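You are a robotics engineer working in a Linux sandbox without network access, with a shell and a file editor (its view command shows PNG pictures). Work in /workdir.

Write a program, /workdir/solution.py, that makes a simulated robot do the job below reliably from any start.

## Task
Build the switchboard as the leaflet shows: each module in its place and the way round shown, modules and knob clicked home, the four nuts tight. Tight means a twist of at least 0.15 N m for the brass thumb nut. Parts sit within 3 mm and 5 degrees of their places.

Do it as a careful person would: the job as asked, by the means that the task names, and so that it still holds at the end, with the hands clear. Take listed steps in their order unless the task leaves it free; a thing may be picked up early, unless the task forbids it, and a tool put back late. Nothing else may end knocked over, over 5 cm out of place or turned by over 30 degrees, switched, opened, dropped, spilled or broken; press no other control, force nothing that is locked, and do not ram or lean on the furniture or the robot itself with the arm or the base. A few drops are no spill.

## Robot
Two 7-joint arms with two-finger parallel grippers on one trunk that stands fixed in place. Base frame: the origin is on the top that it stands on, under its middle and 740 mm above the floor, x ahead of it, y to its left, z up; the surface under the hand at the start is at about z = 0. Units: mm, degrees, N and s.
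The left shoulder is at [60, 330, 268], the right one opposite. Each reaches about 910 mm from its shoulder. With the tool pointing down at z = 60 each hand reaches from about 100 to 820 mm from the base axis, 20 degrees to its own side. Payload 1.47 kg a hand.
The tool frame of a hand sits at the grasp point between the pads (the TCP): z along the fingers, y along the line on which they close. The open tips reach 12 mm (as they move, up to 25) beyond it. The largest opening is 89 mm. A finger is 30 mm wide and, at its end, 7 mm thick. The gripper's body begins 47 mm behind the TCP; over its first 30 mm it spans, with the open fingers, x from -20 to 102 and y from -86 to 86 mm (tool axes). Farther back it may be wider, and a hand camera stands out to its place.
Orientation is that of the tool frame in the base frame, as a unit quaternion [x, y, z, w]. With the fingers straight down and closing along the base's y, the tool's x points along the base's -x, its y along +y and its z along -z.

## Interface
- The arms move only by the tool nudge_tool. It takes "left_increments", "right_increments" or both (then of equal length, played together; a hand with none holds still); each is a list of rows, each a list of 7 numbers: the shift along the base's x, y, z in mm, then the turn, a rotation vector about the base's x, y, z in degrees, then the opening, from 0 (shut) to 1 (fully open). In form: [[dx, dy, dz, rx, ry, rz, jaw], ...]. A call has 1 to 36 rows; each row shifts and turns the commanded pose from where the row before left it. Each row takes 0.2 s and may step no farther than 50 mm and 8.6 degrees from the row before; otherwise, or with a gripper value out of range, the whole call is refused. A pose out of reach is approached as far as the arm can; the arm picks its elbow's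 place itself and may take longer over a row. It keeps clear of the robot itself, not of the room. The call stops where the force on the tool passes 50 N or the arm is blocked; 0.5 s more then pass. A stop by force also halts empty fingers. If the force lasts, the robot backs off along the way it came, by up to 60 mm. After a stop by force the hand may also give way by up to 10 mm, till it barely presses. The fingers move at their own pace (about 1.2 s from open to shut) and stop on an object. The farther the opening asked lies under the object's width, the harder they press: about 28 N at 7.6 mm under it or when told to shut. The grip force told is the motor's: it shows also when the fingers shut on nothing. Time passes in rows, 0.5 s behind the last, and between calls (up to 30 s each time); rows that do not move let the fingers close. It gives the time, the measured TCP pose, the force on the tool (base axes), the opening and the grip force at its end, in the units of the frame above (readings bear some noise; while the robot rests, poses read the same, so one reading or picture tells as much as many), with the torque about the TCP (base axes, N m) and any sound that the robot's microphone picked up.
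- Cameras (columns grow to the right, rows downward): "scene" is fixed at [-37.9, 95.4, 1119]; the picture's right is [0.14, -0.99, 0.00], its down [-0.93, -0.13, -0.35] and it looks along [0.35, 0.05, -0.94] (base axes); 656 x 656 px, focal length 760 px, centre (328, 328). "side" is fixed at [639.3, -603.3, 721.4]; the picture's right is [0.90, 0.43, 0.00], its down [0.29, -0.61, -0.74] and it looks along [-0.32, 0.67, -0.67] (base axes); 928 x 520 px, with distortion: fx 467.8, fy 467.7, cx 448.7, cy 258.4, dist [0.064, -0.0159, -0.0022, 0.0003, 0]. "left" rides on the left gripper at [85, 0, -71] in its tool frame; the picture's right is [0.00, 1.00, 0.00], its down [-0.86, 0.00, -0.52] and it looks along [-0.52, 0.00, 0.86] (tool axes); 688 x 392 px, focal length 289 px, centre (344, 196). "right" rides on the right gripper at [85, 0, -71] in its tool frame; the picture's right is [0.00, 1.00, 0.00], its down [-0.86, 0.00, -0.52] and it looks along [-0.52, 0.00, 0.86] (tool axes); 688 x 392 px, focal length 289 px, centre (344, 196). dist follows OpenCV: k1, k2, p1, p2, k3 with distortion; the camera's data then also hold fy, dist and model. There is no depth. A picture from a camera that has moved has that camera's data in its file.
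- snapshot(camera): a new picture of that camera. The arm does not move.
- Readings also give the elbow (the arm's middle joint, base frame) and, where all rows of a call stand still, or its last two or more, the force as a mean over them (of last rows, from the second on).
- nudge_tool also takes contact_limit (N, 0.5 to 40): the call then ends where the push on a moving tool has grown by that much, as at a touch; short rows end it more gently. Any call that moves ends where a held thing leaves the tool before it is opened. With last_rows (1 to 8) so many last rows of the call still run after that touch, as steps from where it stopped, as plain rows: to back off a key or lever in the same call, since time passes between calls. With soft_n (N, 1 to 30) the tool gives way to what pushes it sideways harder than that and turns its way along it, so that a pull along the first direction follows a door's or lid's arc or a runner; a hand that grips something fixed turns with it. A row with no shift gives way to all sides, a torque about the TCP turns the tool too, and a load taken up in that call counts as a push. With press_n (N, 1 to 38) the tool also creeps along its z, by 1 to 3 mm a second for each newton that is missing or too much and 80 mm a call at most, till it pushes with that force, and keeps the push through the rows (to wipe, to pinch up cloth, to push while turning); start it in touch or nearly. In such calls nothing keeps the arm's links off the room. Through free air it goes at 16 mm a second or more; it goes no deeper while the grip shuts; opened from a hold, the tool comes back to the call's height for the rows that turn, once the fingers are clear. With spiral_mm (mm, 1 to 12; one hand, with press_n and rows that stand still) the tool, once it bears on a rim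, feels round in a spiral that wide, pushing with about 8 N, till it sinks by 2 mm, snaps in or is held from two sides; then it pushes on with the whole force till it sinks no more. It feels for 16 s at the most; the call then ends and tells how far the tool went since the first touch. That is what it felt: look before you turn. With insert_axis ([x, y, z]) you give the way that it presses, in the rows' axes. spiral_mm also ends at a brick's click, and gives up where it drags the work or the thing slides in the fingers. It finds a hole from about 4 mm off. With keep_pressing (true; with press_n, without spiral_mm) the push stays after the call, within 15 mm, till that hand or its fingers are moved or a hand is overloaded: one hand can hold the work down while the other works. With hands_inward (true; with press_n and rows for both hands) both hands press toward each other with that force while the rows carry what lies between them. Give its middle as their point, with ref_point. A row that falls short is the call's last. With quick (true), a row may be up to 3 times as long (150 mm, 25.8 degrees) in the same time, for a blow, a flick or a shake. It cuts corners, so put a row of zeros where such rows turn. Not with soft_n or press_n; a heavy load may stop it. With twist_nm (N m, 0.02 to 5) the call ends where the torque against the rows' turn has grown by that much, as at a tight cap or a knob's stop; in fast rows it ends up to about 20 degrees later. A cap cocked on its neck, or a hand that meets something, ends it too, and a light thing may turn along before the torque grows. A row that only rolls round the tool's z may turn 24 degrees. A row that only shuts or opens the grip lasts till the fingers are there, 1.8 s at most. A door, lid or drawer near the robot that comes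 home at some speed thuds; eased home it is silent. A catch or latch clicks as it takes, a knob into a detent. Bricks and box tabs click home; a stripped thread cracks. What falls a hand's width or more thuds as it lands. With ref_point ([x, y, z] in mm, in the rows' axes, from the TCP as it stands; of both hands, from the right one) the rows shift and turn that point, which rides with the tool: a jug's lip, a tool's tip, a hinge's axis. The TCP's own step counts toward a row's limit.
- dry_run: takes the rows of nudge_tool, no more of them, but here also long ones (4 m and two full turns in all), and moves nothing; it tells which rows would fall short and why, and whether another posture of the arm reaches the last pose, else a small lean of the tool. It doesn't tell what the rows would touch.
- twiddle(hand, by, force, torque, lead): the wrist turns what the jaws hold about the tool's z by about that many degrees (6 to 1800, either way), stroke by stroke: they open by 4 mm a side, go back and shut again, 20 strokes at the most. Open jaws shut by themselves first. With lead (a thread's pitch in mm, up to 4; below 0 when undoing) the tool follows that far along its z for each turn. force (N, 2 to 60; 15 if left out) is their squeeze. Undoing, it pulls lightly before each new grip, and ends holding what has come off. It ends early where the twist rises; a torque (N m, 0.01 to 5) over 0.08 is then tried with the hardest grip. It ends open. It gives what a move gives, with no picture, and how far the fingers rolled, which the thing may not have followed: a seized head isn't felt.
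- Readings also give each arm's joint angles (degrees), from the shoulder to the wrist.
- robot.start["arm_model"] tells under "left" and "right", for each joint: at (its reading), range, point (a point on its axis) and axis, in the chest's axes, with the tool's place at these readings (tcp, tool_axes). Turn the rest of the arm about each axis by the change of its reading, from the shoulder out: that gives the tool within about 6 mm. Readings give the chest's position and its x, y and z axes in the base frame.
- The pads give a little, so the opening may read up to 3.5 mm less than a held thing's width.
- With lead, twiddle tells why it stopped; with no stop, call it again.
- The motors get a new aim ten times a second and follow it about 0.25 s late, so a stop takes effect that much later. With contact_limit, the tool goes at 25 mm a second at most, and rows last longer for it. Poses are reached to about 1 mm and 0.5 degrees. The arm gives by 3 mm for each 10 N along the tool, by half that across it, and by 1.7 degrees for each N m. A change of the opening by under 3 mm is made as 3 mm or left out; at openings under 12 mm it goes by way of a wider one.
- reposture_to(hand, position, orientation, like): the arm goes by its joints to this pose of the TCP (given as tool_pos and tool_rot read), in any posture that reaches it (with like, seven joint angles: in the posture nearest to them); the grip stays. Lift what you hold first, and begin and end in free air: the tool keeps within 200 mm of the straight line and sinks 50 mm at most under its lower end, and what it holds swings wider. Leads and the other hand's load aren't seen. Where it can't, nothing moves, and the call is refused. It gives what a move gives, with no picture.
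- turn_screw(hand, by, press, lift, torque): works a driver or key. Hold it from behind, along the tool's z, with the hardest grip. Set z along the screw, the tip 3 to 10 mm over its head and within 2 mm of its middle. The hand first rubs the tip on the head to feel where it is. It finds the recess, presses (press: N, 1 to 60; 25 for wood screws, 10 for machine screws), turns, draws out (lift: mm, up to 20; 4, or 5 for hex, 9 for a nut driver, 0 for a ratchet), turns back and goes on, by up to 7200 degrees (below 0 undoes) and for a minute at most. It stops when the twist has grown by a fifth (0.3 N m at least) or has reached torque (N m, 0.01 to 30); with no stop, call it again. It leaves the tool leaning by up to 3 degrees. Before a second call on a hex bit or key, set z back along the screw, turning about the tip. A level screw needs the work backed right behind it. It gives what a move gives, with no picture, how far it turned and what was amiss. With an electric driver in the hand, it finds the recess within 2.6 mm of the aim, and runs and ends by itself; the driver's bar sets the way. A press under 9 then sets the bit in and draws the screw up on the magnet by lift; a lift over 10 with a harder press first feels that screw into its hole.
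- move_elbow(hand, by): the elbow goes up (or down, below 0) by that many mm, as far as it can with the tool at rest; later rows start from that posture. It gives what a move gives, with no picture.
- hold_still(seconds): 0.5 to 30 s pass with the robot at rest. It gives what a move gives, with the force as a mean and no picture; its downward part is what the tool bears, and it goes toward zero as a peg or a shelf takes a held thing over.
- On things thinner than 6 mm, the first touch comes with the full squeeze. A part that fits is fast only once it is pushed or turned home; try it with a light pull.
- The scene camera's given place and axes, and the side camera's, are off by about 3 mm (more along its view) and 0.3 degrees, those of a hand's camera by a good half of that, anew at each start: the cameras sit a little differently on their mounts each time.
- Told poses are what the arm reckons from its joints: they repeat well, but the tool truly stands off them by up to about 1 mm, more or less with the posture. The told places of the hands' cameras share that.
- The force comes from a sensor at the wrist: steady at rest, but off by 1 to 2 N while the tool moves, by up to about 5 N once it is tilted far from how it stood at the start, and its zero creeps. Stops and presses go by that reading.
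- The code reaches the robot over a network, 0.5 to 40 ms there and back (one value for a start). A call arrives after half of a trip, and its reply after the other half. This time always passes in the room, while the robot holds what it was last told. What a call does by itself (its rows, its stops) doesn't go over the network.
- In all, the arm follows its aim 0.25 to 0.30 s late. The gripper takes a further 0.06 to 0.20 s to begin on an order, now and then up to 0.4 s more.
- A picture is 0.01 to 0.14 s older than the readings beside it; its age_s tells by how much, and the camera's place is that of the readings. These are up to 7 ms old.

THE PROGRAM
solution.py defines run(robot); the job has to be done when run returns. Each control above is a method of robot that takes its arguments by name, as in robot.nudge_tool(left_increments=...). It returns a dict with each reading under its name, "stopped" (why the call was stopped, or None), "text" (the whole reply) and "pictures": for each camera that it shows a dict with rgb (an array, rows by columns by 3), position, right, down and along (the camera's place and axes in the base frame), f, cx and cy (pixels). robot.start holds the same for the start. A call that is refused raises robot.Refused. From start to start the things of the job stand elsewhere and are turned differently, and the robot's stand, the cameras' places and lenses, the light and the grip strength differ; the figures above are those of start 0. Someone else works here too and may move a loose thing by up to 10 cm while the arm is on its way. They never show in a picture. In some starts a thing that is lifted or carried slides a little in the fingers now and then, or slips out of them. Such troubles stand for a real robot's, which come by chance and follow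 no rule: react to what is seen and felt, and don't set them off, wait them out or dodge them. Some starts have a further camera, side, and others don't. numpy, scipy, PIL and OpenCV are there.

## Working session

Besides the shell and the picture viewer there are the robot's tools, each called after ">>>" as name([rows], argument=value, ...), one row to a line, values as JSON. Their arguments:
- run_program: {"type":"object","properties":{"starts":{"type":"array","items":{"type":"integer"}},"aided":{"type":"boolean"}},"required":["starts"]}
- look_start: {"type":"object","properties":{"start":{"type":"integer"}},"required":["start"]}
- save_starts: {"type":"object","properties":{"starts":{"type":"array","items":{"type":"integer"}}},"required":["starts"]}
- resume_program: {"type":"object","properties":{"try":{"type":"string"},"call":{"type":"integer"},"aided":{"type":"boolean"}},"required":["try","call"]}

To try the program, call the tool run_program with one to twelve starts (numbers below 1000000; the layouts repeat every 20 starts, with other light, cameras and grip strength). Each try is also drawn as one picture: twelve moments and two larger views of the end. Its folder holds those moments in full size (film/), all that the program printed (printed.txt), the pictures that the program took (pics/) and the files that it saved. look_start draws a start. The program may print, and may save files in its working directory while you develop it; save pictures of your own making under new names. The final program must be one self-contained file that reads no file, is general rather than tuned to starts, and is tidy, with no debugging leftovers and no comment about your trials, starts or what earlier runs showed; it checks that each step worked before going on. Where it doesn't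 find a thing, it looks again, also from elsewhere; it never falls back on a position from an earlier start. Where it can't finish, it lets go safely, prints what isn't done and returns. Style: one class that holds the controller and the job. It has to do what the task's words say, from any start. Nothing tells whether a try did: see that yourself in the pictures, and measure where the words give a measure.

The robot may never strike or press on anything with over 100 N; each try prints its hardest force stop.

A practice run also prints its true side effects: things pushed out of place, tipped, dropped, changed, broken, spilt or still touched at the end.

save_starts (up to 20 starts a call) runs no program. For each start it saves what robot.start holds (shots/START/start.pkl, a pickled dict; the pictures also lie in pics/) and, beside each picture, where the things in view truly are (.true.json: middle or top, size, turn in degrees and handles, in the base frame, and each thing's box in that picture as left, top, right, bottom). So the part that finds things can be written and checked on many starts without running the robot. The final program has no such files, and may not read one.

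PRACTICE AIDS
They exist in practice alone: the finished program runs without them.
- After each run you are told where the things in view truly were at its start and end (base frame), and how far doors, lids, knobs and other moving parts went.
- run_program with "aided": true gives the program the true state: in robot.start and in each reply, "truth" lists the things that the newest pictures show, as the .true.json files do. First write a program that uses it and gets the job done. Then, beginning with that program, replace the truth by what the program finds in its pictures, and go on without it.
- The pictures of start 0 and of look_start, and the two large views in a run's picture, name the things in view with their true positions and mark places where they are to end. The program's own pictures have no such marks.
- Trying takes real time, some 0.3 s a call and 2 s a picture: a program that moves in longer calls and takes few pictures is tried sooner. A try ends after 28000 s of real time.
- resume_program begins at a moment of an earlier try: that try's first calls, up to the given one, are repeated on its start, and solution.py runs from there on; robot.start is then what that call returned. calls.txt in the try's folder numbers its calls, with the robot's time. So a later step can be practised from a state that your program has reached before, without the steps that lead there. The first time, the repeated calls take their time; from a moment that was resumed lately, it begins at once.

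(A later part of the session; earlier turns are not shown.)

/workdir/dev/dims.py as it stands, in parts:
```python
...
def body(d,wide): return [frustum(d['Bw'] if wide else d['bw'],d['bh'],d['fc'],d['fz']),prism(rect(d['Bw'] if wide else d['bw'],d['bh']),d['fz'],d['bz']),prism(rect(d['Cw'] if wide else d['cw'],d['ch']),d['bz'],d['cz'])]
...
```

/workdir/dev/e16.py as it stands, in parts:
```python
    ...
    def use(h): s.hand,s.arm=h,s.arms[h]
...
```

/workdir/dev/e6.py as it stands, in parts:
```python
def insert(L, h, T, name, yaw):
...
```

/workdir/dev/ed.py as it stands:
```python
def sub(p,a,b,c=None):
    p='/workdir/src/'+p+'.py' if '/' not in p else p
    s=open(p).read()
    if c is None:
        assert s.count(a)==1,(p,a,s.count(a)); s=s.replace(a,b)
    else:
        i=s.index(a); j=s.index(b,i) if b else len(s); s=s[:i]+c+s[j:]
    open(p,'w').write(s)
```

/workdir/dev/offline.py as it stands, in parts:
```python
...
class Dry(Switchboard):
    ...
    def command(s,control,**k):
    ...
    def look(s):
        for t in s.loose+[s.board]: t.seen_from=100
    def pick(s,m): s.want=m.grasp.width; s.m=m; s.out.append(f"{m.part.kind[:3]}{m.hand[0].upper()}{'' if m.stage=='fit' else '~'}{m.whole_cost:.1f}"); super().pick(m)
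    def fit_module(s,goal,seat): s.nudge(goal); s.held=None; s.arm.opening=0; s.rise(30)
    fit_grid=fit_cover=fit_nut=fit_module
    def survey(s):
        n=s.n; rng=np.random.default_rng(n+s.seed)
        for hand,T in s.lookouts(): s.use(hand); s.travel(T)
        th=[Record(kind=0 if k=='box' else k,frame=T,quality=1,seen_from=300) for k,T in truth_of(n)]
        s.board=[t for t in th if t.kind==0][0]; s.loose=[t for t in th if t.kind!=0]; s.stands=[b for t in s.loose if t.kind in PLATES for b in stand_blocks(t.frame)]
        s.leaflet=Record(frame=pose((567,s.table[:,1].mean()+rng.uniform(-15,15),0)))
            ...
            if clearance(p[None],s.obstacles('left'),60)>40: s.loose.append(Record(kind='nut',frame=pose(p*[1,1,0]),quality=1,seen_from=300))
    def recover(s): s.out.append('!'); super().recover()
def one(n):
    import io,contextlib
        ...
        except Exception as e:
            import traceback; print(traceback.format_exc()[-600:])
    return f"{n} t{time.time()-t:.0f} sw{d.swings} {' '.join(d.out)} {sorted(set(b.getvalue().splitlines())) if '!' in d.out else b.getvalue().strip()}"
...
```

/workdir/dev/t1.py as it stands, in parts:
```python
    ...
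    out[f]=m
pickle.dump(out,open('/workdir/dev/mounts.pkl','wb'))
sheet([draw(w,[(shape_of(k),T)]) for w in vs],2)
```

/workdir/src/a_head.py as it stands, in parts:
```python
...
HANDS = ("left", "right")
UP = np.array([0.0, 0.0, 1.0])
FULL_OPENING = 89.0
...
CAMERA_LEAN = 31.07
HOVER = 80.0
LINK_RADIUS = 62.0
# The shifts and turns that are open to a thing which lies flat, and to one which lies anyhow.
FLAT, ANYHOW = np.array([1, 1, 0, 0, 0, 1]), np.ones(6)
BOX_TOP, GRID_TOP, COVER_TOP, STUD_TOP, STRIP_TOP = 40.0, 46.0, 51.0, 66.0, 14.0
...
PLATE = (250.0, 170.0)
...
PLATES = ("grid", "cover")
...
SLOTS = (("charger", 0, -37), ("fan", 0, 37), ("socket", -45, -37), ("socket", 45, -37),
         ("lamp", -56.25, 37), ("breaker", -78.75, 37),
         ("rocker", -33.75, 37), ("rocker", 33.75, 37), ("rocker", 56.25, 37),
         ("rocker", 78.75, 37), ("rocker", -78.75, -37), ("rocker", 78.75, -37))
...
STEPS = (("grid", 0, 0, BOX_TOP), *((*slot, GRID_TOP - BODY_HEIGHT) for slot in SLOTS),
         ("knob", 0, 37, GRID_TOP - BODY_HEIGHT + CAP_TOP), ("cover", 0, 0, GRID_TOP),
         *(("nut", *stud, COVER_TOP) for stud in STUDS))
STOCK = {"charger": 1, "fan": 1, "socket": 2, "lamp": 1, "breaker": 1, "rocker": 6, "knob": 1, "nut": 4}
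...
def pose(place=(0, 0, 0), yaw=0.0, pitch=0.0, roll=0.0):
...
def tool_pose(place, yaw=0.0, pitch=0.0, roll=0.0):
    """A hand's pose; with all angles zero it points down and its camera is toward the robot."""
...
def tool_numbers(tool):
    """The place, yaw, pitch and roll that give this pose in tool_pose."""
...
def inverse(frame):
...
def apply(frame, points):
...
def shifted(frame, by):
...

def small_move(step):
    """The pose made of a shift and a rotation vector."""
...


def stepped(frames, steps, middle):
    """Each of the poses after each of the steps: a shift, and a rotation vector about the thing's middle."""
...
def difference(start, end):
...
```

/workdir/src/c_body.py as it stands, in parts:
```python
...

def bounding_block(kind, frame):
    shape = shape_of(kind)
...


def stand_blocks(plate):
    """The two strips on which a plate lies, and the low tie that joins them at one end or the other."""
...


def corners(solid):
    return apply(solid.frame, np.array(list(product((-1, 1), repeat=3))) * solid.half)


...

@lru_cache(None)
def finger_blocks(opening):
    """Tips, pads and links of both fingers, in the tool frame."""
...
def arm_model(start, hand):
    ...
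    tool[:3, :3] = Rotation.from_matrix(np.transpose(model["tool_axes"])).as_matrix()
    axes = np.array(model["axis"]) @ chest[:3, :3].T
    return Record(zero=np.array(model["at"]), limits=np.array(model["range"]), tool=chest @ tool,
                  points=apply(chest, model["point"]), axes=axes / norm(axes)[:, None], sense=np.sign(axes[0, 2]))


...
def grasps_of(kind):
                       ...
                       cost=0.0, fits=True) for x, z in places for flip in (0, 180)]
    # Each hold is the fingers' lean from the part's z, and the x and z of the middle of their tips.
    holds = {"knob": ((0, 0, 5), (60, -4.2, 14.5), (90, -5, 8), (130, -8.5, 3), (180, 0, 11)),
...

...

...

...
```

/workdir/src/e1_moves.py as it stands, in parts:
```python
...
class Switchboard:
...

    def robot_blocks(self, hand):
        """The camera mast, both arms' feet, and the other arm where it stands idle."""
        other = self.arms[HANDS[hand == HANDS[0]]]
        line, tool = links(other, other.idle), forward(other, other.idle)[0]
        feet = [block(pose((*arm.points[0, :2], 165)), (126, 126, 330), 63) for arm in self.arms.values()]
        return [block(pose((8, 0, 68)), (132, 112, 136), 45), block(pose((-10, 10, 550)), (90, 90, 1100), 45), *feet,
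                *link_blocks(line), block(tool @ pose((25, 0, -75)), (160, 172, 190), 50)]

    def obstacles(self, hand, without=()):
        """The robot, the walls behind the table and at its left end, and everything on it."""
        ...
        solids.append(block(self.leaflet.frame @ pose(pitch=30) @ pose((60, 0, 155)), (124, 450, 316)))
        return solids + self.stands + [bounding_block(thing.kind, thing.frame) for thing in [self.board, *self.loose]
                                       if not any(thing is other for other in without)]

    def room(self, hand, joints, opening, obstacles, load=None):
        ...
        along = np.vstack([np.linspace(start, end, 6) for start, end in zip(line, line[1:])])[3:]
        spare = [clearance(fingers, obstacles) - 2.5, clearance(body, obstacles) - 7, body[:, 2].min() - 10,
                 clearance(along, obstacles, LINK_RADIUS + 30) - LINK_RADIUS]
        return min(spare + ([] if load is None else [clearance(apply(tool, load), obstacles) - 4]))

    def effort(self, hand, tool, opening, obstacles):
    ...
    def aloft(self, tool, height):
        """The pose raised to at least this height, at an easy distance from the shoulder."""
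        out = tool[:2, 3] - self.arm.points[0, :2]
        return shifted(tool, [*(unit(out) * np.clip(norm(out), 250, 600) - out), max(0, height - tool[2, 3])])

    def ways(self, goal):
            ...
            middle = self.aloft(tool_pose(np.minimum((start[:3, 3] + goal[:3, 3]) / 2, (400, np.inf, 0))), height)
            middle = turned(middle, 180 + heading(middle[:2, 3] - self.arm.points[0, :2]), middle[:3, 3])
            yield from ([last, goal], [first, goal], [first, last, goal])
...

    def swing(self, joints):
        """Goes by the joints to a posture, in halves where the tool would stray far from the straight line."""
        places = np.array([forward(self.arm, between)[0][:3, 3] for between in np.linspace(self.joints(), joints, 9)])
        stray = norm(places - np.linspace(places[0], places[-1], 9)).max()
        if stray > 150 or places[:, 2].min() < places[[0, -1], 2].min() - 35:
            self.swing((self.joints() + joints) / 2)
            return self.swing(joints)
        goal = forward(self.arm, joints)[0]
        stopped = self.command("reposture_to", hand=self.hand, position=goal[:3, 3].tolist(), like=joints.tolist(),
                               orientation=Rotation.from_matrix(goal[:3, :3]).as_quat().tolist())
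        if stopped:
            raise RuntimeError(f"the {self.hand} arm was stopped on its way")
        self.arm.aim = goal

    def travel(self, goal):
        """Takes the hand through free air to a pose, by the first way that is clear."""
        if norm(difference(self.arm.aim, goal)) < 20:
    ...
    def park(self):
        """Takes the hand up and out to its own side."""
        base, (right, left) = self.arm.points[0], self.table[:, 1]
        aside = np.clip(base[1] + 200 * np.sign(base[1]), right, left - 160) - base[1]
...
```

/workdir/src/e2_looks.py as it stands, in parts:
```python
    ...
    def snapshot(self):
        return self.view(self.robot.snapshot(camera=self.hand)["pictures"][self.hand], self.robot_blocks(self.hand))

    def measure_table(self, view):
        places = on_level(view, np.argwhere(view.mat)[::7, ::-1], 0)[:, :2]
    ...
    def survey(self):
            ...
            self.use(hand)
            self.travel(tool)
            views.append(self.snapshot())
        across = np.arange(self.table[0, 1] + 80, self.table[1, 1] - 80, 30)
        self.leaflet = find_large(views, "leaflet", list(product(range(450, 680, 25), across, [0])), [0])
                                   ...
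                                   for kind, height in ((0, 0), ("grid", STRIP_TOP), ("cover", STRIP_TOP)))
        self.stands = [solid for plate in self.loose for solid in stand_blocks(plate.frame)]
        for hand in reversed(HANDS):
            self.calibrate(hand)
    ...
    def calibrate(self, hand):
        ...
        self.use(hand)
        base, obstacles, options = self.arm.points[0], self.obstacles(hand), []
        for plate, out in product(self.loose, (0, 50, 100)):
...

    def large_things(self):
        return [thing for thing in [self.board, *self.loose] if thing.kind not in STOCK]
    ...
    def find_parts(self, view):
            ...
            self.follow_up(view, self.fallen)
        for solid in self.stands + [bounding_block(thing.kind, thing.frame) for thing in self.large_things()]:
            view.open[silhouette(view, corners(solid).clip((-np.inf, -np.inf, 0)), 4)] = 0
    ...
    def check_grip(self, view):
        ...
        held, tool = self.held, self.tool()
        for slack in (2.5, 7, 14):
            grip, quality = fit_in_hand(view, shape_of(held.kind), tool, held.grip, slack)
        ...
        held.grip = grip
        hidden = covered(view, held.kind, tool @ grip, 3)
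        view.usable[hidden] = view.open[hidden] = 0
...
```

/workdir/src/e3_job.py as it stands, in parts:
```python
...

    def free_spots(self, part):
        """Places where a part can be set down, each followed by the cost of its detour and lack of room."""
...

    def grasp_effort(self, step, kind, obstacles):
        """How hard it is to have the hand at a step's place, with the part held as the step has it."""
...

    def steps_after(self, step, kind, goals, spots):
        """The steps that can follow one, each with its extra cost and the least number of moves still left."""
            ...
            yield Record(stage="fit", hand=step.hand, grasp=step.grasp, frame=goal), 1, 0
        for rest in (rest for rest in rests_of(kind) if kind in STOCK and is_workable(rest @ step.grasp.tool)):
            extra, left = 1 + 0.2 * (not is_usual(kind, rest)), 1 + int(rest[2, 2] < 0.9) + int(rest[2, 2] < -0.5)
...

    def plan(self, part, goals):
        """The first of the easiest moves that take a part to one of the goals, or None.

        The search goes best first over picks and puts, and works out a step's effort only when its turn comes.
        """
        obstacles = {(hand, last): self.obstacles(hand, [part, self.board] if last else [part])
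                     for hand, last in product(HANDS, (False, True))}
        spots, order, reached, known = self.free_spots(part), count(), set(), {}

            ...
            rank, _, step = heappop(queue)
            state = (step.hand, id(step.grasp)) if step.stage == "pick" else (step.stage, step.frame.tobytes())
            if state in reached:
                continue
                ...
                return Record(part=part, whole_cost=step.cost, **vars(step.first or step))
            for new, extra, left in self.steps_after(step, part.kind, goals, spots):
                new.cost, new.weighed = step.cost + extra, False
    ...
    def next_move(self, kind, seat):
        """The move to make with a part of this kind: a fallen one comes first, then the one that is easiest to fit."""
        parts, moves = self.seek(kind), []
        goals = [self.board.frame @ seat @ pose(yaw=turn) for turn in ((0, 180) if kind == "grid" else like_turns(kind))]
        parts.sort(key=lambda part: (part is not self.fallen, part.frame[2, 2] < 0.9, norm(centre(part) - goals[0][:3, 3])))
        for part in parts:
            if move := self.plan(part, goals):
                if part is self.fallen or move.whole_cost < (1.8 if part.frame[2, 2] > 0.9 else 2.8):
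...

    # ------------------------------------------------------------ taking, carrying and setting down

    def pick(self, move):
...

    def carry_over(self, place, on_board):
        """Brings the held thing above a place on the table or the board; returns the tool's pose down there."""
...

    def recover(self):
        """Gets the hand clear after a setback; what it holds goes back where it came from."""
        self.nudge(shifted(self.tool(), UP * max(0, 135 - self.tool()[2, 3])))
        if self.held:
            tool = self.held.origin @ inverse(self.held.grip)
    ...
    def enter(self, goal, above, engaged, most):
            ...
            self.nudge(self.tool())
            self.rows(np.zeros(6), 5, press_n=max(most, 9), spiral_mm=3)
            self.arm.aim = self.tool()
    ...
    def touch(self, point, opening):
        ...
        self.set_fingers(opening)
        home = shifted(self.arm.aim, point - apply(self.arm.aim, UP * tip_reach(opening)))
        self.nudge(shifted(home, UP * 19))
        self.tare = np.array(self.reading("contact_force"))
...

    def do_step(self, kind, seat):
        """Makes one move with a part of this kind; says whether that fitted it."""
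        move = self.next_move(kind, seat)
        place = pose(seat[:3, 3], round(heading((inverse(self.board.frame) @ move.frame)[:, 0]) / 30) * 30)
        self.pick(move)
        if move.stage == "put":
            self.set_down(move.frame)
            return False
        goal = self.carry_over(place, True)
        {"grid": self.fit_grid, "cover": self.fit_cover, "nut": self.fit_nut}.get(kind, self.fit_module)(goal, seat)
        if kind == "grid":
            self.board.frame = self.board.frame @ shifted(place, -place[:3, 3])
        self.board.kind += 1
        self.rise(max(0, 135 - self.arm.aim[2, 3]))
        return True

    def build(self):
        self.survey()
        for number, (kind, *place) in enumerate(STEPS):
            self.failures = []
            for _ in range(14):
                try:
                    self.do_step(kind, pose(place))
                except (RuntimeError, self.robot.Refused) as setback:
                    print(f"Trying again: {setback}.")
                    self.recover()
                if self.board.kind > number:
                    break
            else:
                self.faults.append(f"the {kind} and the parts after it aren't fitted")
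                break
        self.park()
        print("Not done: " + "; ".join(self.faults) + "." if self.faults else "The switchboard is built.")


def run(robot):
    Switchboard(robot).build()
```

```bash
cd /workdir; cp -r src /tmp/src_v2; cat > /tmp/p1.py <<'EOF'
import sys; sys.path.insert(0,'/workdir/dev')
from ed import sub
# ---- body
sub('c_body','''    axes = np.array(model["axis"]) @ chest[:3, :3].T
    return Record(zero=np.array(model["at"]), limits=np.array(model["range"]), tool=chest @ tool,
                  points=apply(chest, model["point"]), axes=axes / norm(axes)[:, None], sense=np.sign(axes[0, 2]))
''','''    points, axes = apply(chest, model["point"]), unit(np.array(model["axis"]) @ chest[:3, :3].T)
    return Record(zero=np.array(model["at"]), limits=np.array(model["range"]), tool=chest @ tool,
                  points=points, axes=axes, sense=np.sign(axes[0, 2]), foot=points[0] * (1, 1, 0))
''')
sub('c_body','''def bounding_block(kind, frame):''','''def column(place, radius, bottom, top):
    return block(pose((*place[:2], (bottom + top) / 2)), (2 * radius, 2 * radius, top - bottom), radius)


def bounding_block(kind, frame):''')
sub('c_body','''@lru_cache(None)
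def grasps_of(kind):''','''    # Each hold is''','''def bar_holds(kind):
    """Where the fingertips can take a plate, or the board so as to slide it; each with the width there."""
    if kind in PLATES:
        width, places, tips = (34.8, [0], -3) if kind == "grid" else (27.6, [-29, 29], 0.5)
        return [(pose((x, 0, 3), pitch=lean) @ pose(UP * (-6 if lean else tips - 3)), width)
                for x in places for lean in (0, -12, 12, -22, 22)]
    if kind == 0:
        return [(pose(yaw=side) @ pose((x, y, 28), yaw), width) for side in (0, 180) for x, y, yaw, width
                in ((-55, 77.2, 0, 15.7), (0, 77.2, 0, 15.7), (55, 77.2, 0, 15.7), (111.1, 0, 90, 27.8))]
    if kind == 1:
        return [(shifted(tips, UP * BOX_TOP), width) for tips, width in bar_holds("grid")]
    return [(pose((*SLOTS[0][1:], COVER_TOP + 1.5)), 44.6)]


@lru_cache(None)
def grasps_of(kind):
    """The ways to hold a thing, as tool poses in its frame. Only the upright ones serve for fitting it."""
    if kind not in STOCK:
        return [Record(tool=tips @ tool_pose(UP * tip_reach(width), flip), width=width, opening=round(width) + 16,
                       cost=abs(tips[0, 2]), fits=kind == "grid" or not tips[0, 2])
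                for tips, width in bar_holds(kind) for flip in (0, 180)]
''')
# ---- moves
sub('e1_moves','''    def robot_blocks(self, hand):''','''    def obstacles(self''','''    def robot_blocks(self, hand):
        """The camera mast, and the other arm where it stands idle."""
        other = self.arms[HANDS[hand == HANDS[0]]]
        line, tool = links(other, other.idle), forward(other, other.idle)[0]
        return [block(pose((8, 0, 68)), (132, 112, 136), 45), column((-10, 10), 45, 0, 1100), column(other.foot, 75, 0, 190),
                column(other.foot, 125, 190, 400), *link_blocks(line), block(tool @ pose((25, 0, -75)), (160, 172, 190), 50)]

''')
sub('e1_moves','''        return solids + self.stands + [bounding_block(thing.kind, thing.frame) for thing in [self.board, *self.loose]
                                       if not any(thing is other for other in without)]
''','''        return solids + stand_blocks(self.stands) + [bounding_block(thing.kind, thing.frame) for thing in [self.board, *self.loose]
                                                     if not any(thing is other for other in without)]
''')
sub('c_body','''def stand_blocks(plate):''','''def corners(solid)''','''def stand_blocks(plates):
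    """For each of these poses of a plate, the two strips under it and the low tie at their one end or the other."""
    return [block(shifted(plate, UP * -STRIP_TOP) @ pose(np.multiply(place, side)), size) for plate in plates for side in (-1, 1)
            for place, size in (((80, 0, 0), (18, 166, 2 * STRIP_TOP)), ((0, 72, 0), (160, 20, 6)))]


''')
sub('e1_moves','''        spare = [clearance(fingers, obstacles) - 2.5, clearance(body, obstacles) - 7, body[:, 2].min() - 10,
                 clearance(along, obstacles, LINK_RADIUS + 30) - LINK_RADIUS]
        return min(spare + ([] if load is None else [clearance(apply(tool, load), obstacles) - 4]))
''','''        own = [column(arm.foot, 85, 0, 190), column(arm.foot, 110, 190, 340)]
        spare = [clearance(fingers, obstacles) - 2.5, clearance(body, obstacles + own) - 7, body[:, 2].min() - 10,
                 clearance(along, obstacles, LINK_RADIUS + 30) - LINK_RADIUS]
        if load is not None:
            spare.append(clearance(apply(tool, load), [*obstacles, column(arm.foot, 63, 0, 340)]) - 4)
        return min(spare)
''')
sub('e1_moves','''        out = tool[:2, 3] - self.arm.points[0, :2]
''','''        out = (tool[:3, 3] - self.arm.foot)[:2]
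''')
sub('e1_moves','180 + heading(middle[:2, 3] - self.arm.points[0, :2])','180 + heading(middle[:3, 3] - self.arm.foot)')
sub('e1_moves','''    def swing(self, joints):''','''    def travel(self, goal)''','''    def swing(self, joints):
        """Goes by the joints to a posture; in halves where the robot won't make the whole move at once."""
        goal = forward(self.arm, joints)[0]
        try:
            stopped = self.command("reposture_to", hand=self.hand, position=goal[:3, 3].tolist(), like=joints.tolist(),
                                   orientation=Rotation.from_matrix(goal[:3, :3]).as_quat().tolist())
        except self.robot.Refused:
            if np.abs(joints - self.joints()).max() < 45:
                raise
            self.swing((self.joints() + joints) / 2)
            return self.swing(joints)
        if stopped:
            raise RuntimeError(f"the {self.hand} arm was stopped on its way")
        self.arm.aim = goal

''')
sub('e1_moves','''        base, (right, left) = self.arm.points[0], self.table[:, 1]''','''        base, (right, left) = self.arm.foot, self.table[:, 1]''')
# ---- looks
sub('e2_looks','''        return self.view(self.robot.snapshot(camera=self.hand)["pictures"][self.hand], self.robot_blocks(self.hand))
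''','''        picture = self.robot.snapshot(camera=self.hand)["pictures"][self.hand]
        return self.view(picture, [*self.robot_blocks(self.hand), column(self.arm.foot, 66, 0, 330)])
''')
sub('e2_looks','''        self.stands = [solid for plate in self.loose for solid in stand_blocks(plate.frame)]
''','''        self.stands = [plate.frame for plate in self.loose]
''')
sub('e2_looks','''for solid in self.stands + [''','''for solid in stand_blocks(self.stands) + [''')
sub('e2_looks','''        base, obstacles, options = self.arm.points[0]''','''    def large_things(self)''','''        base, obstacles, options = self.arm.foot, self.obstacles(hand), []
        for plate, out in product(self.loose, (0, 50, 100)):
            place = plate.frame[:3, 3] + out * unit((plate.frame[:3, 3] - base) * [1, 1, 0]) + UP * 156
            tools = [tool_pose(place, heading(place - base) + 180 + turn) for turn in (-110, 0, 110)]
            cost = sum(self.effort(hand, tool, FULL_OPENING, obstacles) for tool in tools) + out / 300 + norm(place - base) / 300
            options.append((cost, plate, tools))
        for _, plate, tools in sorted(options, key=lambda option: option[0])[:3]:
            with suppress(RuntimeError):
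                views = [self.snapshot_from(tool) for tool in tools]
                frame, mount, quality = fit_mount(views, shape_of(plate.kind), self.refound(views, plate).frame)
                if quality > 0.45:
                    plate.frame, self.arm.mount = frame, mount
                    return

''')
sub('e2_looks','''    def measure_table(self, view):''','''    def snapshot_from(self, tool):
        self.travel(tool)
        return self.snapshot()

    def measure_table(self, view):''')
sub('e2_looks','''            self.travel(tool)
            views.append(self.snapshot())
        across''','''            with suppress(RuntimeError):
                views.append(self.snapshot_from(tool))
        across''')
sub('e2_looks','''        for slack in (2.5, 7, 14):''','''        hidden = covered''','''        fits = [fit_in_hand(view, shape_of(held.kind), tool, held.grip, slack) for slack in (0.4, 3, 7, 14)]
        grip, quality = max(fits, key=lambda fit: fit[1] + 0.15 * (fit is fits[0]))
        if quality + appraised([view], held.kind, tool @ grip, quality).match.clip(0, 0.3) < 0.52:
            raise RuntimeError(f"the {held.kind} doesn't sit in the fingers as it should")
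        held.grip = grip
''')
# ---- job
sub('e3_job','''    def free_spots(self, part):''','''    def grasp_effort''','''    def resting_places(self, part, reserved):
        """For each way that a part can rest, the poses in which it can be set down, each with its extra cost."""
        obstacles = self.obstacles(self.hand, [part]) + [footprint(frame) for frame in reserved]
        if part.kind in PLATES:
            frames = [nearest_like("cover", stand, part.frame) @ pose((x, y, 0)) for stand in self.stands
                      for x in (-30, 0, 30) for y in (-50, 0, 50) if norm(stand[:3, 3] - part.frame[:3, 3]) < 100]
            return [(pose(), [(frame, 0) for frame in frames if clearance(rim(frame, 16), obstacles) > 10])]
        spots = np.array(list(product(range(180, 660, 20), np.arange(*self.table[:, 1], 20)[4:-3], [0])))
        spots = np.vstack([centre(part) * (1, 1, 0), spots])
        room = np.min([distance(solid, spots + UP * 12) for solid in obstacles], axis=0)
        detour = norm(spots - centre(part)) + norm(spots - centre(self.board))
        costs, chosen = (detour - detour.min()) / 1200 + (80 - room).clip(0) / 150, []
        for i in np.argsort(costs):
            if room[i] > ELBOW_ROOM and len(chosen) < 24 and all(norm(spots[i] - spots[j]) > 55 for j in chosen):
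                chosen.append(i)
        return [(rest, [option for frames in placed(rest, spots[chosen], range(0, 360, 30)) for option in zip(frames, costs[chosen])])
                for rest in rests_of(part.kind) if chosen]

''')
sub('e3_job','''    def steps_after(self, step, kind, goals, spots):''','''    def steps_after(self, step, kind, goals, places):''')
sub('e3_job','''        for rest in (rest for rest in rests_of(kind) if kind''','''    def plan(self''','''        for rest, options in places:
            extra, left = 1 + 0.2 * (not is_usual(kind, rest)), 1 + int(rest[2, 2] < 0.9) + int(rest[2, 2] < -0.5)
            for frame, detour in options if is_workable(rest @ step.grasp.tool) else ():
                yield Record(stage="put", hand=step.hand, grasp=step.grasp, frame=frame), extra + detour, left

''')
sub('e3_job','''    def plan(self, part, goals):
        """The first of the easiest moves that take a part to one of the goals, or None.

        The search goes best first over picks and puts, and works out a step's effort only when its turn comes.
        """
''','''    def plan(self, part, seat, reserved=()):
        """The first of the easiest moves that take a part to its seat, or None.

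        The search goes best first over picks and puts, and works out a step's effort only when its turn comes.
        With reserved, the poses that the board is to go through, the first move puts the part out of their way.
        """
        turns = (0, 180) if part.kind == "grid" else like_turns(part.kind)
        goals = [[self.board.frame, *reserved][-1] @ seat @ pose(yaw=turn) for turn in turns]
''')
sub('e3_job','''        spots, order, reached, known = self.free_spots(part), count(), set(), {}''','''        places, order, reached, known = self.resting_places(part, reserved), count(), set(), {}''')
sub('e3_job','''            state = (step.hand, id(step.grasp)) if step.stage == "pick" else (step.stage, step.frame.tobytes())
''','''            state = (step.hand, id(step.grasp), not step.first) if step.stage == "pick" else (step.stage, step.frame.tobytes(), not reached)
''')
sub('e3_job','''self.steps_after(step, part.kind, goals, spots):''','''self.steps_after(step, part.kind, goals if step.first or not reserved else [], places):''')
sub('e3_job','''        parts, moves = self.seek(kind), []
        goals = [self.board.frame @ seat @ pose(yaw=turn) for turn in ((0, 180) if kind == "grid" else like_turns(kind))]
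        parts.sort(key=lambda part: (part is not self.fallen, part.frame[2, 2] < 0.9, norm(centre(part) - goals[0][:3, 3])))
        for part in parts:
            if move := self.plan(part, goals):''','''        parts, moves, goal = self.seek(kind), [], (self.board.frame @ seat)[:3, 3]
        parts.sort(key=lambda part: (part is not self.fallen, part.frame[2, 2] < 0.9, norm(centre(part) - goal)))
        for part in parts:
            if move := self.plan(part, seat):''')
sub('e3_job','''    # ------------------------------------------------------------ taking, carrying and setting down
''','''    def carry_over(self''','''    # ------------------------------------------------------------ getting the board into reach

    def spare_reach(self, board):
        """By how much the places still to be filled are farther from the arms' feet and the mast than is needed."""
        places = apply(board, [(x, y, 0) for _, x, y, _ in STEPS[self.board.kind:]])
        return (norm(places[:, None] - [*(arm.foot for arm in self.arms.values()), (0, 0, 0)]) - (225, 225, 175)).min()

    def in_the_way(self, course):
        """The small parts that the board would crowd in going through these poses."""
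        parts = [thing for thing in self.loose if thing.kind in STOCK]
        before, *after = (distance(footprint(frame), np.reshape([centre(part) for part in parts], (-1, 3)))
                          for frame in (self.board.frame, *course))
        return [part for part, crowded in zip(parts, np.min(after, 0) < np.minimum(before, ELBOW_ROOM) - 3) if crowded]

    def board_course(self):
        """The poses through which to slide the board into reach, with the least way and the least to clear."""
        fixed = self.obstacles(self.hand, [self.board, *(thing for thing in self.loose if thing.kind in STOCK)])
        steps = np.array([[*shift, 0, 0, turn] for shift in lattice(160, 8) for turn in range(-45, 46, 9)])
        costs = np.maximum(norm(steps[:, :3]) / 50, np.abs(steps[:, 5]) / 30) + norm(steps) / 200
        courses = np.stack([stepped(self.board.frame[None], steps * share, np.zeros(3))[0] for share in (1 / 3, 2 / 3, 1)], 1)
        best, least = None, np.inf
        for cost, course in ((costs[i], courses[i]) for i in np.argsort(costs)):
            if cost < least and self.spare_reach(course[-1]) > 0:
                cost += sum(1 if part.frame[2, 2] > 0.9 else 0.3 for part in self.in_the_way(course))
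                if cost < least and min(clearance(rim(frame, 15), fixed) for frame in course) > 8:
                    best, least = course, cost
        return best

    def slide_board(self, course):
        """Sets one part out of the board's way or, if there is none, slides the board along its course."""
        for part in self.in_the_way(course):
            if move := self.plan(part, next(pose(place) for kind, *place in STEPS if kind == part.kind), course):
                self.pick(move)
                return self.set_down(move.frame)
        if self.in_the_way(course):
            raise RuntimeError("there is no way to make room for the board")
        options = []
        for hand, grasp in product(HANDS, grasps_of(self.board.kind)):
            tools, obstacles = [frame @ grasp.tool for frame in (self.board.frame, *course)], self.obstacles(hand, [self.board])
            cost = max(self.effort(hand, tool, grasp.opening, obstacles) for tool in tools) + grasp.cost + 0.1 * (hand != self.hand)
            if cost < np.inf and np.ptp([posture(self.arms[hand], tool)[6] for tool in tools]) < 120:
                options.append(Record(part=self.board, hand=hand, grasp=grasp, cost=cost))
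        if not options:
            raise RuntimeError("there is no way to slide the board")
        move = min(options, key=lambda option: option.cost)
        grip = self.take_hold(move)
        for frame in course:
            if self.nudge(frame @ inverse(grip), stride=6, contact_limit=14):
                break
        self.board.frame = upright(self.tool() @ grip)
        self.let_go(move.grasp.opening)
        self.rise(HOVER)
        self.look()

    # ------------------------------------------------------------ taking, carrying and setting down

    def take_hold(self, move):
        """Looks at a thing from above and grips it, if it still lies as the move has it; returns its pose in the hand."""
        part, grasp, kind, planned = move.part, move.grasp, move.part.kind, move.part.frame
        name = "board" if part is self.board else kind
        self.use(move.hand)
        self.failures.append((self.hand, planned @ grasp.tool))
        if self.arm.opening != grasp.opening:
            self.set_fingers(grasp.opening)
        self.travel(shifted(planned @ grasp.tool, UP * HOVER))
        if not self.confirms(part):
            self.forget(part)
            raise RuntimeError(f"the {name} wasn't seen where it lay")
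        frame = nearest_like(kind, part.frame, planned)
        if part.kind != kind or norm(difference(planned, frame)) > 10:
            self.failures.pop()
            raise RuntimeError(f"the {name} lies otherwise than it seemed")
        tool = off_the_table(frame @ grasp.tool, grasp.width)
        joints = posture(self.arm, tool)
        if joints is None or self.room(self.hand, joints, grasp.opening, self.obstacles(self.hand, [part])) < -1.5:
            raise RuntimeError(f"there is no room to take the {name}")
        self.nudge(shifted(tool, UP * 40))
        if self.nudge(tool, stride=5, contact_limit=6):
            raise RuntimeError(f"the fingers met something at the {name}")
        self.set_fingers(0)
        if abs(self.reading("width") - grasp.width) > 2.5:
            self.set_fingers(grasp.opening)
            raise RuntimeError(f"the fingers didn't close on the {name}")
        self.failures.pop()
        return inverse(tool) @ frame

    def pick(self, move):
        grip = self.take_hold(move)
        self.held = Record(kind=move.part.kind, grasp=move.grasp, grip=grip, origin=self.arm.aim @ grip)
        self.forget(move.part)
        self.rise(HOVER)

''')
sub('e3_job','''            self.rows(np.zeros(6), 5, press_n=max(most, 9), spiral_mm=3)''','''            self.rows(np.zeros(6), 5, press_n=max(most, 9), spiral_mm=3, insert_axis=[0, 0, -1])''')
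sub('e3_job','''        home = shifted(self.arm.aim, point - apply(self.arm.aim, UP * tip_reach(opening)))
''','''        home = tool_pose(point + UP * tip_reach(opening), tool_numbers(self.arm.aim)[3])
''')
sub('e3_job','''    def do_step(self, kind, seat):''',None,'''    def do_step(self, kind, seat):
        """Makes one move toward fitting a part of this kind."""
        if self.spare_reach(self.board.frame) < -10 and (course := self.board_course()) is not None:
            return self.slide_board(course)
        move = self.next_move(kind, seat)
        place = pose(seat[:3, 3], round(heading((inverse(self.board.frame) @ move.frame)[:, 0]) / 30) * 30)
        self.pick(move)
        if move.stage == "put":
            return self.set_down(move.frame)
        goal = self.carry_over(place, True)
        {"grid": self.fit_grid, "cover": self.fit_cover, "nut": self.fit_nut}.get(kind, self.fit_module)(goal, seat)
        if kind == "grid":
            self.board.frame = self.board.frame @ shifted(place, -place[:3, 3])
        self.board.kind += 1

    def build(self):
        self.survey()
        for number, (kind, *place) in enumerate(STEPS):
            self.failures = []
            for _ in range(20):
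                try:
                    self.get_clear()
                    self.do_step(kind, pose(place))
                except (RuntimeError, self.robot.Refused) as setback:
                    print(f"Trying again: {setback}.")
                if self.board.kind > number:
                    break
            else:
                self.faults.append(f"the {kind} and the parts after it aren't fitted")
                break
        self.get_clear()
        self.park()
        print("Not done: " + "; ".join(self.faults) + "." if self.faults else "The switchboard is built.")


def run(robot):
    Switchboard(robot).build()
''')
sub('e3_job','''    def recover(self):
        """Gets the hand clear after a setback; what it holds goes back where it came from."""
        self.nudge(shifted(self.tool(), UP * max(0, 135 - self.tool()[2, 3])))
''','''    def get_clear(self):
        """Lifts the hand over everything; what it still holds after a setback goes back where it came from."""
        if self.tool()[2, 3] < 105:
            self.nudge(shifted(self.tool(), UP * (135 - self.tool()[2, 3])))
''')
sub('c_body','''def stand_blocks(plates):''','''def footprint(board):
    return block(board, (*PLATE, 200))


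def rim(frame, height):
    """Points all round the outline of the box or of a plate, at a height above the table."""
    outline = oblong(*PLATE)
    points = np.vstack(np.linspace(outline, np.roll(outline, 1, 0), 12, endpoint=False))
    return ring(apply(frame, ring(points, 0))[:, :2], height)


def stand_blocks(plates):''')
sub('a_head','''def small_move(step):''','''def upright(frame):
    """The pose of a thing that stands on the table, nearest to this one."""
    return pose(frame[:3, 3] * (1, 1, 0), heading(frame[:, 0]))


def small_move(step):''')
sub('a_head','''HOVER = 80.0
''','''HOVER = 80.0
ELBOW_ROOM = 45.0
''')
sub('e3_job','''clearance(rim(frame, 16), obstacles) > 10''','''clearance(rim(frame, 30), obstacles) > 10''')
sub('./offline.py','''s.stands=[b for t in s.loose if t.kind in PLATES for b in stand_blocks(t.frame)]''','''s.stands=[t.frame for t in s.loose if t.kind in PLATES]''')
sub('./offline.py','''    def pick(s,m):''','''    def fit_module''','''    def take_hold(s,m):
        s.want=m.grasp.width; s.m=m
        s.out.append(f"{str(m.part.kind)[:3]}{m.hand[0].upper()}{'' if m.stage=='fit' else '~'}{m.whole_cost:.1f}" if m.part is not s.board else f'BOX{m.hand[0]}{m.cost:.1f}'); return super().take_hold(m)
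    def slide_board(s,c):
        d=difference(s.board.frame,c[-1]); s.out.append(f'[{norm(d[:3]):.0f}/{d[5]:.0f}]'); return super().slide_board(c)
    def do_step(s,*a):
        try: super().do_step(*a)
        except RuntimeError: s.out.append('!'); raise
''')
sub('./offline.py','''    def recover(s): s.out.append('!'); super().recover()
''','')
sub('./offline.py','''        for hand,T in s.lookouts(): s.use(hand); s.travel(T)
''','''        for hand,T in s.lookouts(): s.use(hand); s.travel(T)
''')
EOF
cd dev; python3 /tmp/p1.py && export OMP_NUM_THREADS=1 OPENBLAS_NUM_THREADS=1 && timeout 560 python3 offline.py > /tmp/off.txt; cut -c1-520 /tmp/off.txt
```

```text
0 t1 sw10 [43/-27] line 32, in do_step
    try: super().do_step(*a)
         ~~~~~~~~~~~~~~~^^^^
  File "<string>", line 1623, in do_step
  File "/workdir/dev/offline.py", line 30, in slide_board
    d=difference(s.board.frame,c[-1]); s.out.append(f'[{norm(d[:3]):.0f}/{d[5]:.0f}]'); return super().slide_board(c)
                                                                                               ~~~~~~~~~~~~~~~~~~~^^^
  File "<string>", line 1429, in slide_board
  File "<string>", line 1369, in plan
ValueError: The truth value of an array with more than one element is ambiguous. Use a.any() or a.all()
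1 t1 sw10 [94/45] line 32, in do_step
    try: super().do_step(*a)
         ~~~~~~~~~~~~~~~^^^^
  File "<string>", line 1623, in do_step
  File "/workdir/dev/offline.py", line 30, in slide_board
    d=difference(s.board.frame,c[-1]); s.out.append(f'[{norm(d[:3]):.0f}/{d[5]:.0f}]'); return super().slide_board(c)
                                                                                               ~~~~~~~~~~~~~~~~~~~^^^
  File "<string>", line 1429, in slide_board
  File "<string>", line 1369, in plan
ValueError: The truth value of an array with more than one element is ambiguous. Use a.any() or a.all()
2 t1 sw10 [58/-18] line 32, in do_step
    try: super().do_step(*a)
         ~~~~~~~~~~~~~~~^^^^
  File "<string>", line 1623, in do_step
  File "/workdir/dev/offline.py", line 30, in slide_board
    d=difference(s.board.frame,c[-1]); s.out.append(f'[{norm(d[:3]):.0f}/{d[5]:.0f}]'); return super().slide_board(c)
                                                                                               ~~~~~~~~~~~~~~~~~~~^^^
  File "<string>", line 1429, in slide_board
  File "<string>", line 1369, in plan
ValueError: The truth value of an array with more than one element is ambiguous. Use a.any() or a.all()
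3 t1 sw10 [56/27] line 32, in do_step
    try: super().do_step(*a)
         ~~~~~~~~~~~~~~~^^^^
  File "<string>", line 1623, in do_step
  File "/workdir/dev/offline.py", line 30, in slide_board
    d=difference(s.board.frame,c[-1]); s.out.append(f'[{norm(d[:3]):.0f}/{d[5]:.0f}]'); return super().slide_board(c)
                                                                                               ~~~~~~~~~~~~~~~~~~~^^^
  File "<string>", line 1429, in slide_board
  File "<string>", line 1369, in plan
ValueError: The truth value of an array with more than one element is ambiguous. Use a.any() or a.all()
4 t11 sw79 [33/18] BOXr0.0 griR1.0 chaR1.0 fanR1.0 socR1.0 socL~2.4 socL1.0 lamR~2.6 lamR1.3 breL~3.4 breL~2.2 breL1.0 rocR~2.4 rocR1.1 rocR~2.3 rocR1.0 rocR~2.3 rocR1.0 rocL~2.2 rocL1.0 rocR~2.2 rocR1.0 rocR~2.1 rocR1.0 knoR1.0 covR1.8 nutL1.1 nutL1.0 nutL1.0 nutR1.1 The switchboard is built.
5 t1 sw10 [58/-27] line 32, in do_step
    try: super().do_step(*a)
         ~~~~~~~~~~~~~~~^^^^
  File "<string>", line 1623, in do_step
  File "/workdir/dev/offline.py", line 30, in slide_board
    d=difference(s.board.frame,c[-1]); s.out.append(f'[{norm(d[:3]):.0f}/{d[5]:.0f}]'); return super().slide_board(c)
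                                                                                               ~~~~~~~~~~~~~~~~~~~^^^
  File "<string>", line 1429, in slide_board
  File "<string>", line 1369, in plan
ValueError: The truth value of an array with more than one element is ambiguous. Use a.any() or a.all()
6 t1 sw10 [97/-9] line 32, in do_step
    try: super().do_step(*a)
         ~~~~~~~~~~~~~~~^^^^
  File "<string>", line 1623, in do_step
  File "/workdir/dev/offline.py", line 30, in slide_board
    d=difference(s.board.frame,c[-1]); s.out.append(f'[{norm(d[:3]):.0f}/{d[5]:.0f}]'); return super().slide_board(c)
                                                                                               ~~~~~~~~~~~~~~~~~~~^^^
  File "<string>", line 1429, in slide_board
  File "<string>", line 1369, in plan
ValueError: The truth value of an array with more than one element is ambiguous. Use a.any() or a.all()
7 t1 sw10 [75/-9] line 32, in do_step
    try: super().do_step(*a)
         ~~~~~~~~~~~~~~~^^^^
  File "<string>", line 1623, in do_step
  File "/workdir/dev/offline.py", line 30, in slide_board
    d=difference(s.board.frame,c[-1]); s.out.append(f'[{norm(d[:3]):.0f}/{d[5]:.0f}]'); return super().slide_board(c)
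                                                                                               ~~~~~~~~~~~~~~~~~~~^^^
  File "<string>", line 1429, in slide_board
  File "<string>", line 1369, in plan
ValueError: The truth value of an array with more than one element is ambiguous. Use a.any() or a.all()
8 t1 sw10 [86/36] line 32, in do_step
    try: super().do_step(*a)
         ~~~~~~~~~~~~~~~^^^^
  File "<string>", line 1623, in do_step
  File "/workdir/dev/offline.py", line 30, in slide_board
    d=difference(s.board.frame,c[-1]); s.out.append(f'[{norm(d[:3]):.0f}/{d[5]:.0f}]'); return super().slide_board(c)
                                                                                               ~~~~~~~~~~~~~~~~~~~^^^
  File "<string>", line 1429, in slide_board
  File "<string>", line 1369, in plan
ValueError: The truth value of an array with more than one element is ambiguous. Use a.any() or a.all()
9 t14 sw77 [8/27] BOXr0.0 griR1.2 ! griR1.5 ! griR1.9 ! griL2.1 chaR1.2 fanR1.0 socR1.0 socL1.1 lamL~2.1 lamL1.0 breL~2.3 breL1.0 rocL~2.1 rocL1.0 rocL~2.3 rocL1.0 rocR~2.7 rocR1.4 rocR~2.7 rocR1.5 rocR~2.4 rocR1.0 rocL~3.4 rocL~2.1 rocL1.0 knoL1.0 covL1.0 nutL1.0 nutL1.3 nutR1.1 nutL1.1 ['The switchboard is built.', 'Trying again: the right hand found no clear way.']
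10 t1 sw10 [80/-36] line 32, in do_step
    try: super().do_step(*a)
         ~~~~~~~~~~~~~~~^^^^
  File "<string>", line 1623, in do_step
  File "/workdir/dev/offline.py", line 30, in slide_board
    d=difference(s.board.frame,c[-1]); s.out.append(f'[{norm(d[:3]):.0f}/{d[5]:.0f}]'); return super().slide_board(c)
                                                                                               ~~~~~~~~~~~~~~~~~~~^^^
  File "<string>", line 1429, in slide_board
  File "<string>", line 1369, in plan
ValueError: The truth value of an array with more than one element is ambiguous. Use a.any() or a.all()
11 t1 sw10 [24/-18] line 32, in do_step
    try: super().do_step(*a)
         ~~~~~~~~~~~~~~~^^^^
  File "<string>", line 1623, in do_step
  File "/workdir/dev/offline.py", line 30, in slide_board
    d=difference(s.board.frame,c[-1]); s.out.append(f'[{norm(d[:3]):.0f}/{d[5]:.0f}]'); return super().slide_board(c)
                                                                                               ~~~~~~~~~~~~~~~~~~~^^^
  File "<string>", line 1429, in slide_board
  File "<string>", line 1369, in plan
ValueError: The truth value of an array with more than one element is ambiguous. Use a.any() or a.all()
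12 t1 sw10 [72/45] line 32, in do_step
    try: super().do_step(*a)
         ~~~~~~~~~~~~~~~^^^^
  File "<string>", line 1623, in do_step
  File "/workdir/dev/offline.py", line 30, in slide_board
    d=difference(s.board.frame,c[-1]); s.out.append(f'[{norm(d[:3]):.0f}/{d[5]:.0f}]'); return super().slide_board(c)
                                                                                               ~~~~~~~~~~~~~~~~~~~^^^
  File "<string>", line 1429, in slide_board
  File "<string>", line 1369, in plan
ValueError: The truth value of an array with more than one element is ambiguous. Use a.any() or a.all()
13 t0 sw10 [51/-18] line 32, in do_step
    try: super().do_step(*a)
         ~~~~~~~~~~~~~~~^^^^
  File "<string>", line 1623, in do_step
  File "/workdir/dev/offline.py", line 30, in slide_board
    d=difference(s.board.frame,c[-1]); s.out.append(f'[{norm(d[:3]):.0f}/{d[5]:.0f}]'); return super().slide_board(c)
                                                                                               ~~~~~~~~~~~~~~~~~~~^^^
  File "<string>", line 1429, in slide_board
  File "<string>", line 1369, in plan
ValueError: The truth value of an array with more than one element is ambiguous. Use a.any() or a.all()
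14 t0 sw10 [56/-27] line 32, in do_step
    try: super().do_step(*a)
         ~~~~~~~~~~~~~~~^^^^
  File "<string>", line 1623, in do_step
  File "/workdir/dev/offline.py", line 30, in slide_board
    d=difference(s.board.frame,c[-1]); s.out.append(f'[{norm(d[:3]):.0f}/{d[5]:.0f}]'); return super().slide_board(c)
                                                                                               ~~~~~~~~~~~~~~~~~~~^^^
  File "<string>", line 1429, in slide_board
  File "<string>", line 1369, in plan
ValueError: The truth value of an array with more than one element is ambiguous. Use a.any() or a.all()
15 t1 sw10 [107/-36] line 32, in do_step
    try: super().do_step(*a)
         ~~~~~~~~~~~~~~~^^^^
  File "<string>", line 1623, in do_step
  File "/workdir/dev/offline.py", line 30, in slide_board
    d=difference(s.board.frame,c[-1]); s.out.append(f'[{norm(d[:3]):.0f}/{d[5]:.0f}]'); return super().slide_board(c)
                                                                                               ~~~~~~~~~~~~~~~~~~~^^^
  File "<string>", line 1429, in slide_board
  File "<string>", line 1369, in plan
ValueError: The truth value of an array with more than one element is ambiguous. Use a.any() or a.all()
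16 t0 sw10 [25/-27] line 32, in do_step
    try: super().do_step(*a)
         ~~~~~~~~~~~~~~~^^^^
  File "<string>", line 1623, in do_step
  File "/workdir/dev/offline.py", line 30, in slide_board
    d=difference(s.board.frame,c[-1]); s.out.append(f'[{norm(d[:3]):.0f}/{d[5]:.0f}]'); return super().slide_board(c)
                                                                                               ~~~~~~~~~~~~~~~~~~~^^^
  File "<string>", line 1429, in slide_board
  File "<string>", line 1369, in plan
ValueError: The truth value of an array with more than one element is ambiguous. Use a.any() or a.all()
17 t1 sw10 [43/-27] line 32, in do_step
    try: super().do_step(*a)
         ~~~~~~~~~~~~~~~^^^^
  File "<string>", line 1623, in do_step
  File "/workdir/dev/offline.py", line 30, in slide_board
    d=difference(s.board.frame,c[-1]); s.out.append(f'[{norm(d[:3]):.0f}/{d[5]:.0f}]'); return super().slide_board(c)
                                                                                               ~~~~~~~~~~~~~~~~~~~^^^
  File "<string>", line 1429, in slide_board
  File "<string>", line 1369, in plan
ValueError: The truth value of an array with more than one element is ambiguous. Use a.any() or a.all()
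18 t1 sw10 [72/-27] line 32, in do_step
    try: super().do_step(*a)
         ~~~~~~~~~~~~~~~^^^^
  File "<string>", line 1623, in do_step
  File "/workdir/dev/offline.py", line 30, in slide_board
    d=difference(s.board.frame,c[-1]); s.out.append(f'[{norm(d[:3]):.0f}/{d[5]:.0f}]'); return super().slide_board(c)
                                                                                               ~~~~~~~~~~~~~~~~~~~^^^
  File "<string>", line 1429, in slide_board
  File "<string>", line 1369, in plan
ValueError: The truth value of an array with more than one element is ambiguous. Use a.any() or a.all()
19 t0 sw10 [68/-27] line 32, in do_step
    try: super().do_step(*a)
         ~~~~~~~~~~~~~~~^^^^
  File "<string>", line 1623, in do_step
  File "/workdir/dev/offline.py", line 30, in slide_board
    d=difference(s.board.frame,c[-1]); s.out.append(f'[{norm(d[:3]):.0f}/{d[5]:.0f}]'); return super().slide_board(c)
                                                                                               ~~~~~~~~~~~~~~~~~~~^^^
  File "<string>", line 1429, in slide_board
  File "<string>", line 1369, in plan
ValueError: The truth value of an array with more than one element is ambiguous. Use a.any() or a.all()
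```

```bash
cd /workdir/dev; python3 - <<'EOF'
from ed import sub
sub('e3_job','''                    best, least = course, cost''','''                    best, least = list(course), cost''')
sub('e3_job','''and (course := self.board_course()) is not None:''','''and (course := self.board_course()):''')
sub('./offline.py','[-600:])','[-200:])')
EOF
export OMP_NUM_THREADS=1 OPENBLAS_NUM_THREADS=1 && timeout 570 python3 offline.py > /tmp/off.txt; sed -E 's/ [a-z]{3}[LR]1\.[0-4]//g; s/ [a-z]{3}[LR]~2\.[0-7]/ ~/g; s/The switchboard is built./OK/' /tmp/off.txt | cut -c1-420
```

```text
0 t17 sw80 [43/-27] ~ [43/-27] ~ [43/-27] BOXl0.0 griL1.6 ~ breL~2.9 breL1.6 ~ ~ rocL~2.8 rocL1.6 ~ rocL~3.3 ~ nutL1.7 OK
1 t23 sw87 [94/45] rocL~3.3 [94/45] rocL~4.5 [94/45] BOXl0.0 griL1.5 lamL~5.8 lamL~3.0 ~ breL1.5 rocL~2.8 ~ ~ ~ rocL~3.9 ~ OK
2 t19 sw84 [58/-18] ~ [58/-18] ~ [58/-18] BOXl0.1 griL1.7 socL1.7 socL1.9 lamL~3.6 ~ ~ ~ ~ ~ ~ ! rocL~2.8 ! ~ ~ ! rocL~3.4 ! rocR~3.2 rocR~3.5 ~ ['OK', 'Trying again: the left hand found no clear way.']
3 t10 sw80 [56/27] ~ [56/27] BOXr0.0 ~ ~ ~ ~ ~ ~ ~ rocL~3.9 ~ covR~4.8 covR1.9 nutR1.7 OK
4 t8 sw79 [33/18] BOXr0.0 ~ ~ breL~3.4 ~ ~ ~ ~ ~ ~ ~ covR1.8 OK
5 t12 sw79 [58/-27] rocL~3.3 [58/-27] knoL~2.9 [58/-27] BOXl0.0 griL1.5 fanL1.6 ~ lamL1.5 breL~4.8 ~ rocL1.5 ~ ~ rocL~2.8 rocL1.6 ~ rocL~3.3 ~ knoL1.5 nutL1.7 OK
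6 t10 sw81 [97/-9] ~ [97/-9] ~ [97/-9] BOXl0.0 socL1.8 lamL~3.3 ~ ~ ~ ~ rocL~3.1 rocL1.6 rocL~3.1 ~ rocL~5.3 ~ rocL1.6 nutL1.8 nutL1.8 OK
7 t14 sw93 [75/-9] ~ [75/-9] BOXr0.0 griL2.1 ~ ~ breL1.6 ~ ~ ~ rocL~3.1 rocL1.6 rocR~3.2 rocR~3.7 ~ nutL1.8 OK
8 t15 sw92 [86/36] rocL~4.9 [86/36] ~ [86/36] BOXl0.0 ~ lamL~3.7 ~ ~ ~ rocL~2.8 ~ ~ rocL~3.9 rocL~2.9 rocL1.6 OK
9 t13 sw77 [8/27] BOXr0.0 ! griR1.5 ! griR1.9 ! griL2.1 ~ ~ ~ ~ ~ ~ rocR1.5 ~ rocL~3.4 ~ ['OK', 'Trying again: the right hand found no clear way.']
10 t15 sw91 [80/-36] ~ [80/-36] ~ [80/-36] BOXr0.0 ~ socL1.9 ~ ~ ~ ~ ~ rocR~3.6 ~ rocL~3.9 rocL~2.8 rocL1.5 nutL1.5 OK
11 t14 sw60 [24/-18] ~ [24/-18] BOXl0.0 fanL1.5 ~ breL~2.9 ~ rocL~3.0 rocL1.5 rocL~3.1 rocL1.6 rocL~3.8 rocL~2.8 rocL1.6 rocL~3.4 ~ ! ! ! ! ! ! ! ! ! ! ! ! ! ! ! ! ! ! ! ! ["Not done: the rocker and the parts after it aren't fitted.", 'Trying again: there is no way to take the rocker to its place.']
12 t12 sw81 [72/45] rocL~3.3 [72/45] ~ [72/45] BOXl0.0 griL1.7 socL1.7 socL1.6 ~ ~ ~ ~ ~ rocL~2.9 rocL1.5 rocL~3.9 rocL~2.9 rocL1.6 OK
13 t9 sw28 [51/-18] ~ [51/-18] BOXr0.0 griL1.9 socR1.5 ~ ! ~ ! ~ ! ~ ! ~ ! ~ ! ~ ! ~ ! ~ ! ~ ! ~ ! ~ ! ~ ! ~ ! ~ ! ~ ! ~ ! ~ ! ~ ! ~ ! ["Not done: the socket and the parts after it aren't fitted.", 'Trying again: the left hand found no clear way.']
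14 t12 sw85 [56/-27] ~ [56/-27] BOXl0.0 griL1.5 lamL~2.8 lamL1.6 breL~4.0 ~ breL1.5 ~ rocL~2.8 ~ rocL~2.8 rocL1.6 ~ rocL~3.3 ~ nutL1.7 OK
15 t15 sw80 [107/-36] ~ [107/-36] ~ [107/-36] BOXr0.0 ~ ~ ~ ~ ~ rocL~5.7 rocL~2.9 rocL1.6 OK
16 t18 sw83 [25/-27] ~ [25/-27] BOXl0.0 griL1.6 ~ lamL1.5 breL~4.9 breL~3.0 breL1.5 ~ rocR1.5 rocL~2.8 rocR1.6 ~ rocL~3.5 ~ rocL~3.6 ~ knoL1.6 nutL1.6 nutL1.7 OK
17 t21 sw80 [43/-27] ~ [43/-27] BOXr0.0 griL1.7 breL~3.0 breL1.6 ~ ~ ~ rocL~3.0 rocL1.7 ~ rocL~3.7 ~ OK
18 t13 sw84 [72/-27] ~ [72/-27] ~ [72/-27] ~ [72/-27] BOXr0.1 griL1.7 socL1.7 socL1.7 ~ ~ ~ ~ ~ ~ rocL~3.3 rocL1.6 rocL~3.9 rocL~2.8 rocL1.6 nutL1.8 OK
19 t14 sw84 [68/-27] rocR~4.6 [68/-27] BOXr0.0 fanL1.6 ~ ~ ~ ~ ~ rocR1.6 rocR~3.2 rocR1.6 rocR~2.8 rocR~3.2 ~ covR~4.9 covR2.1 OK
```

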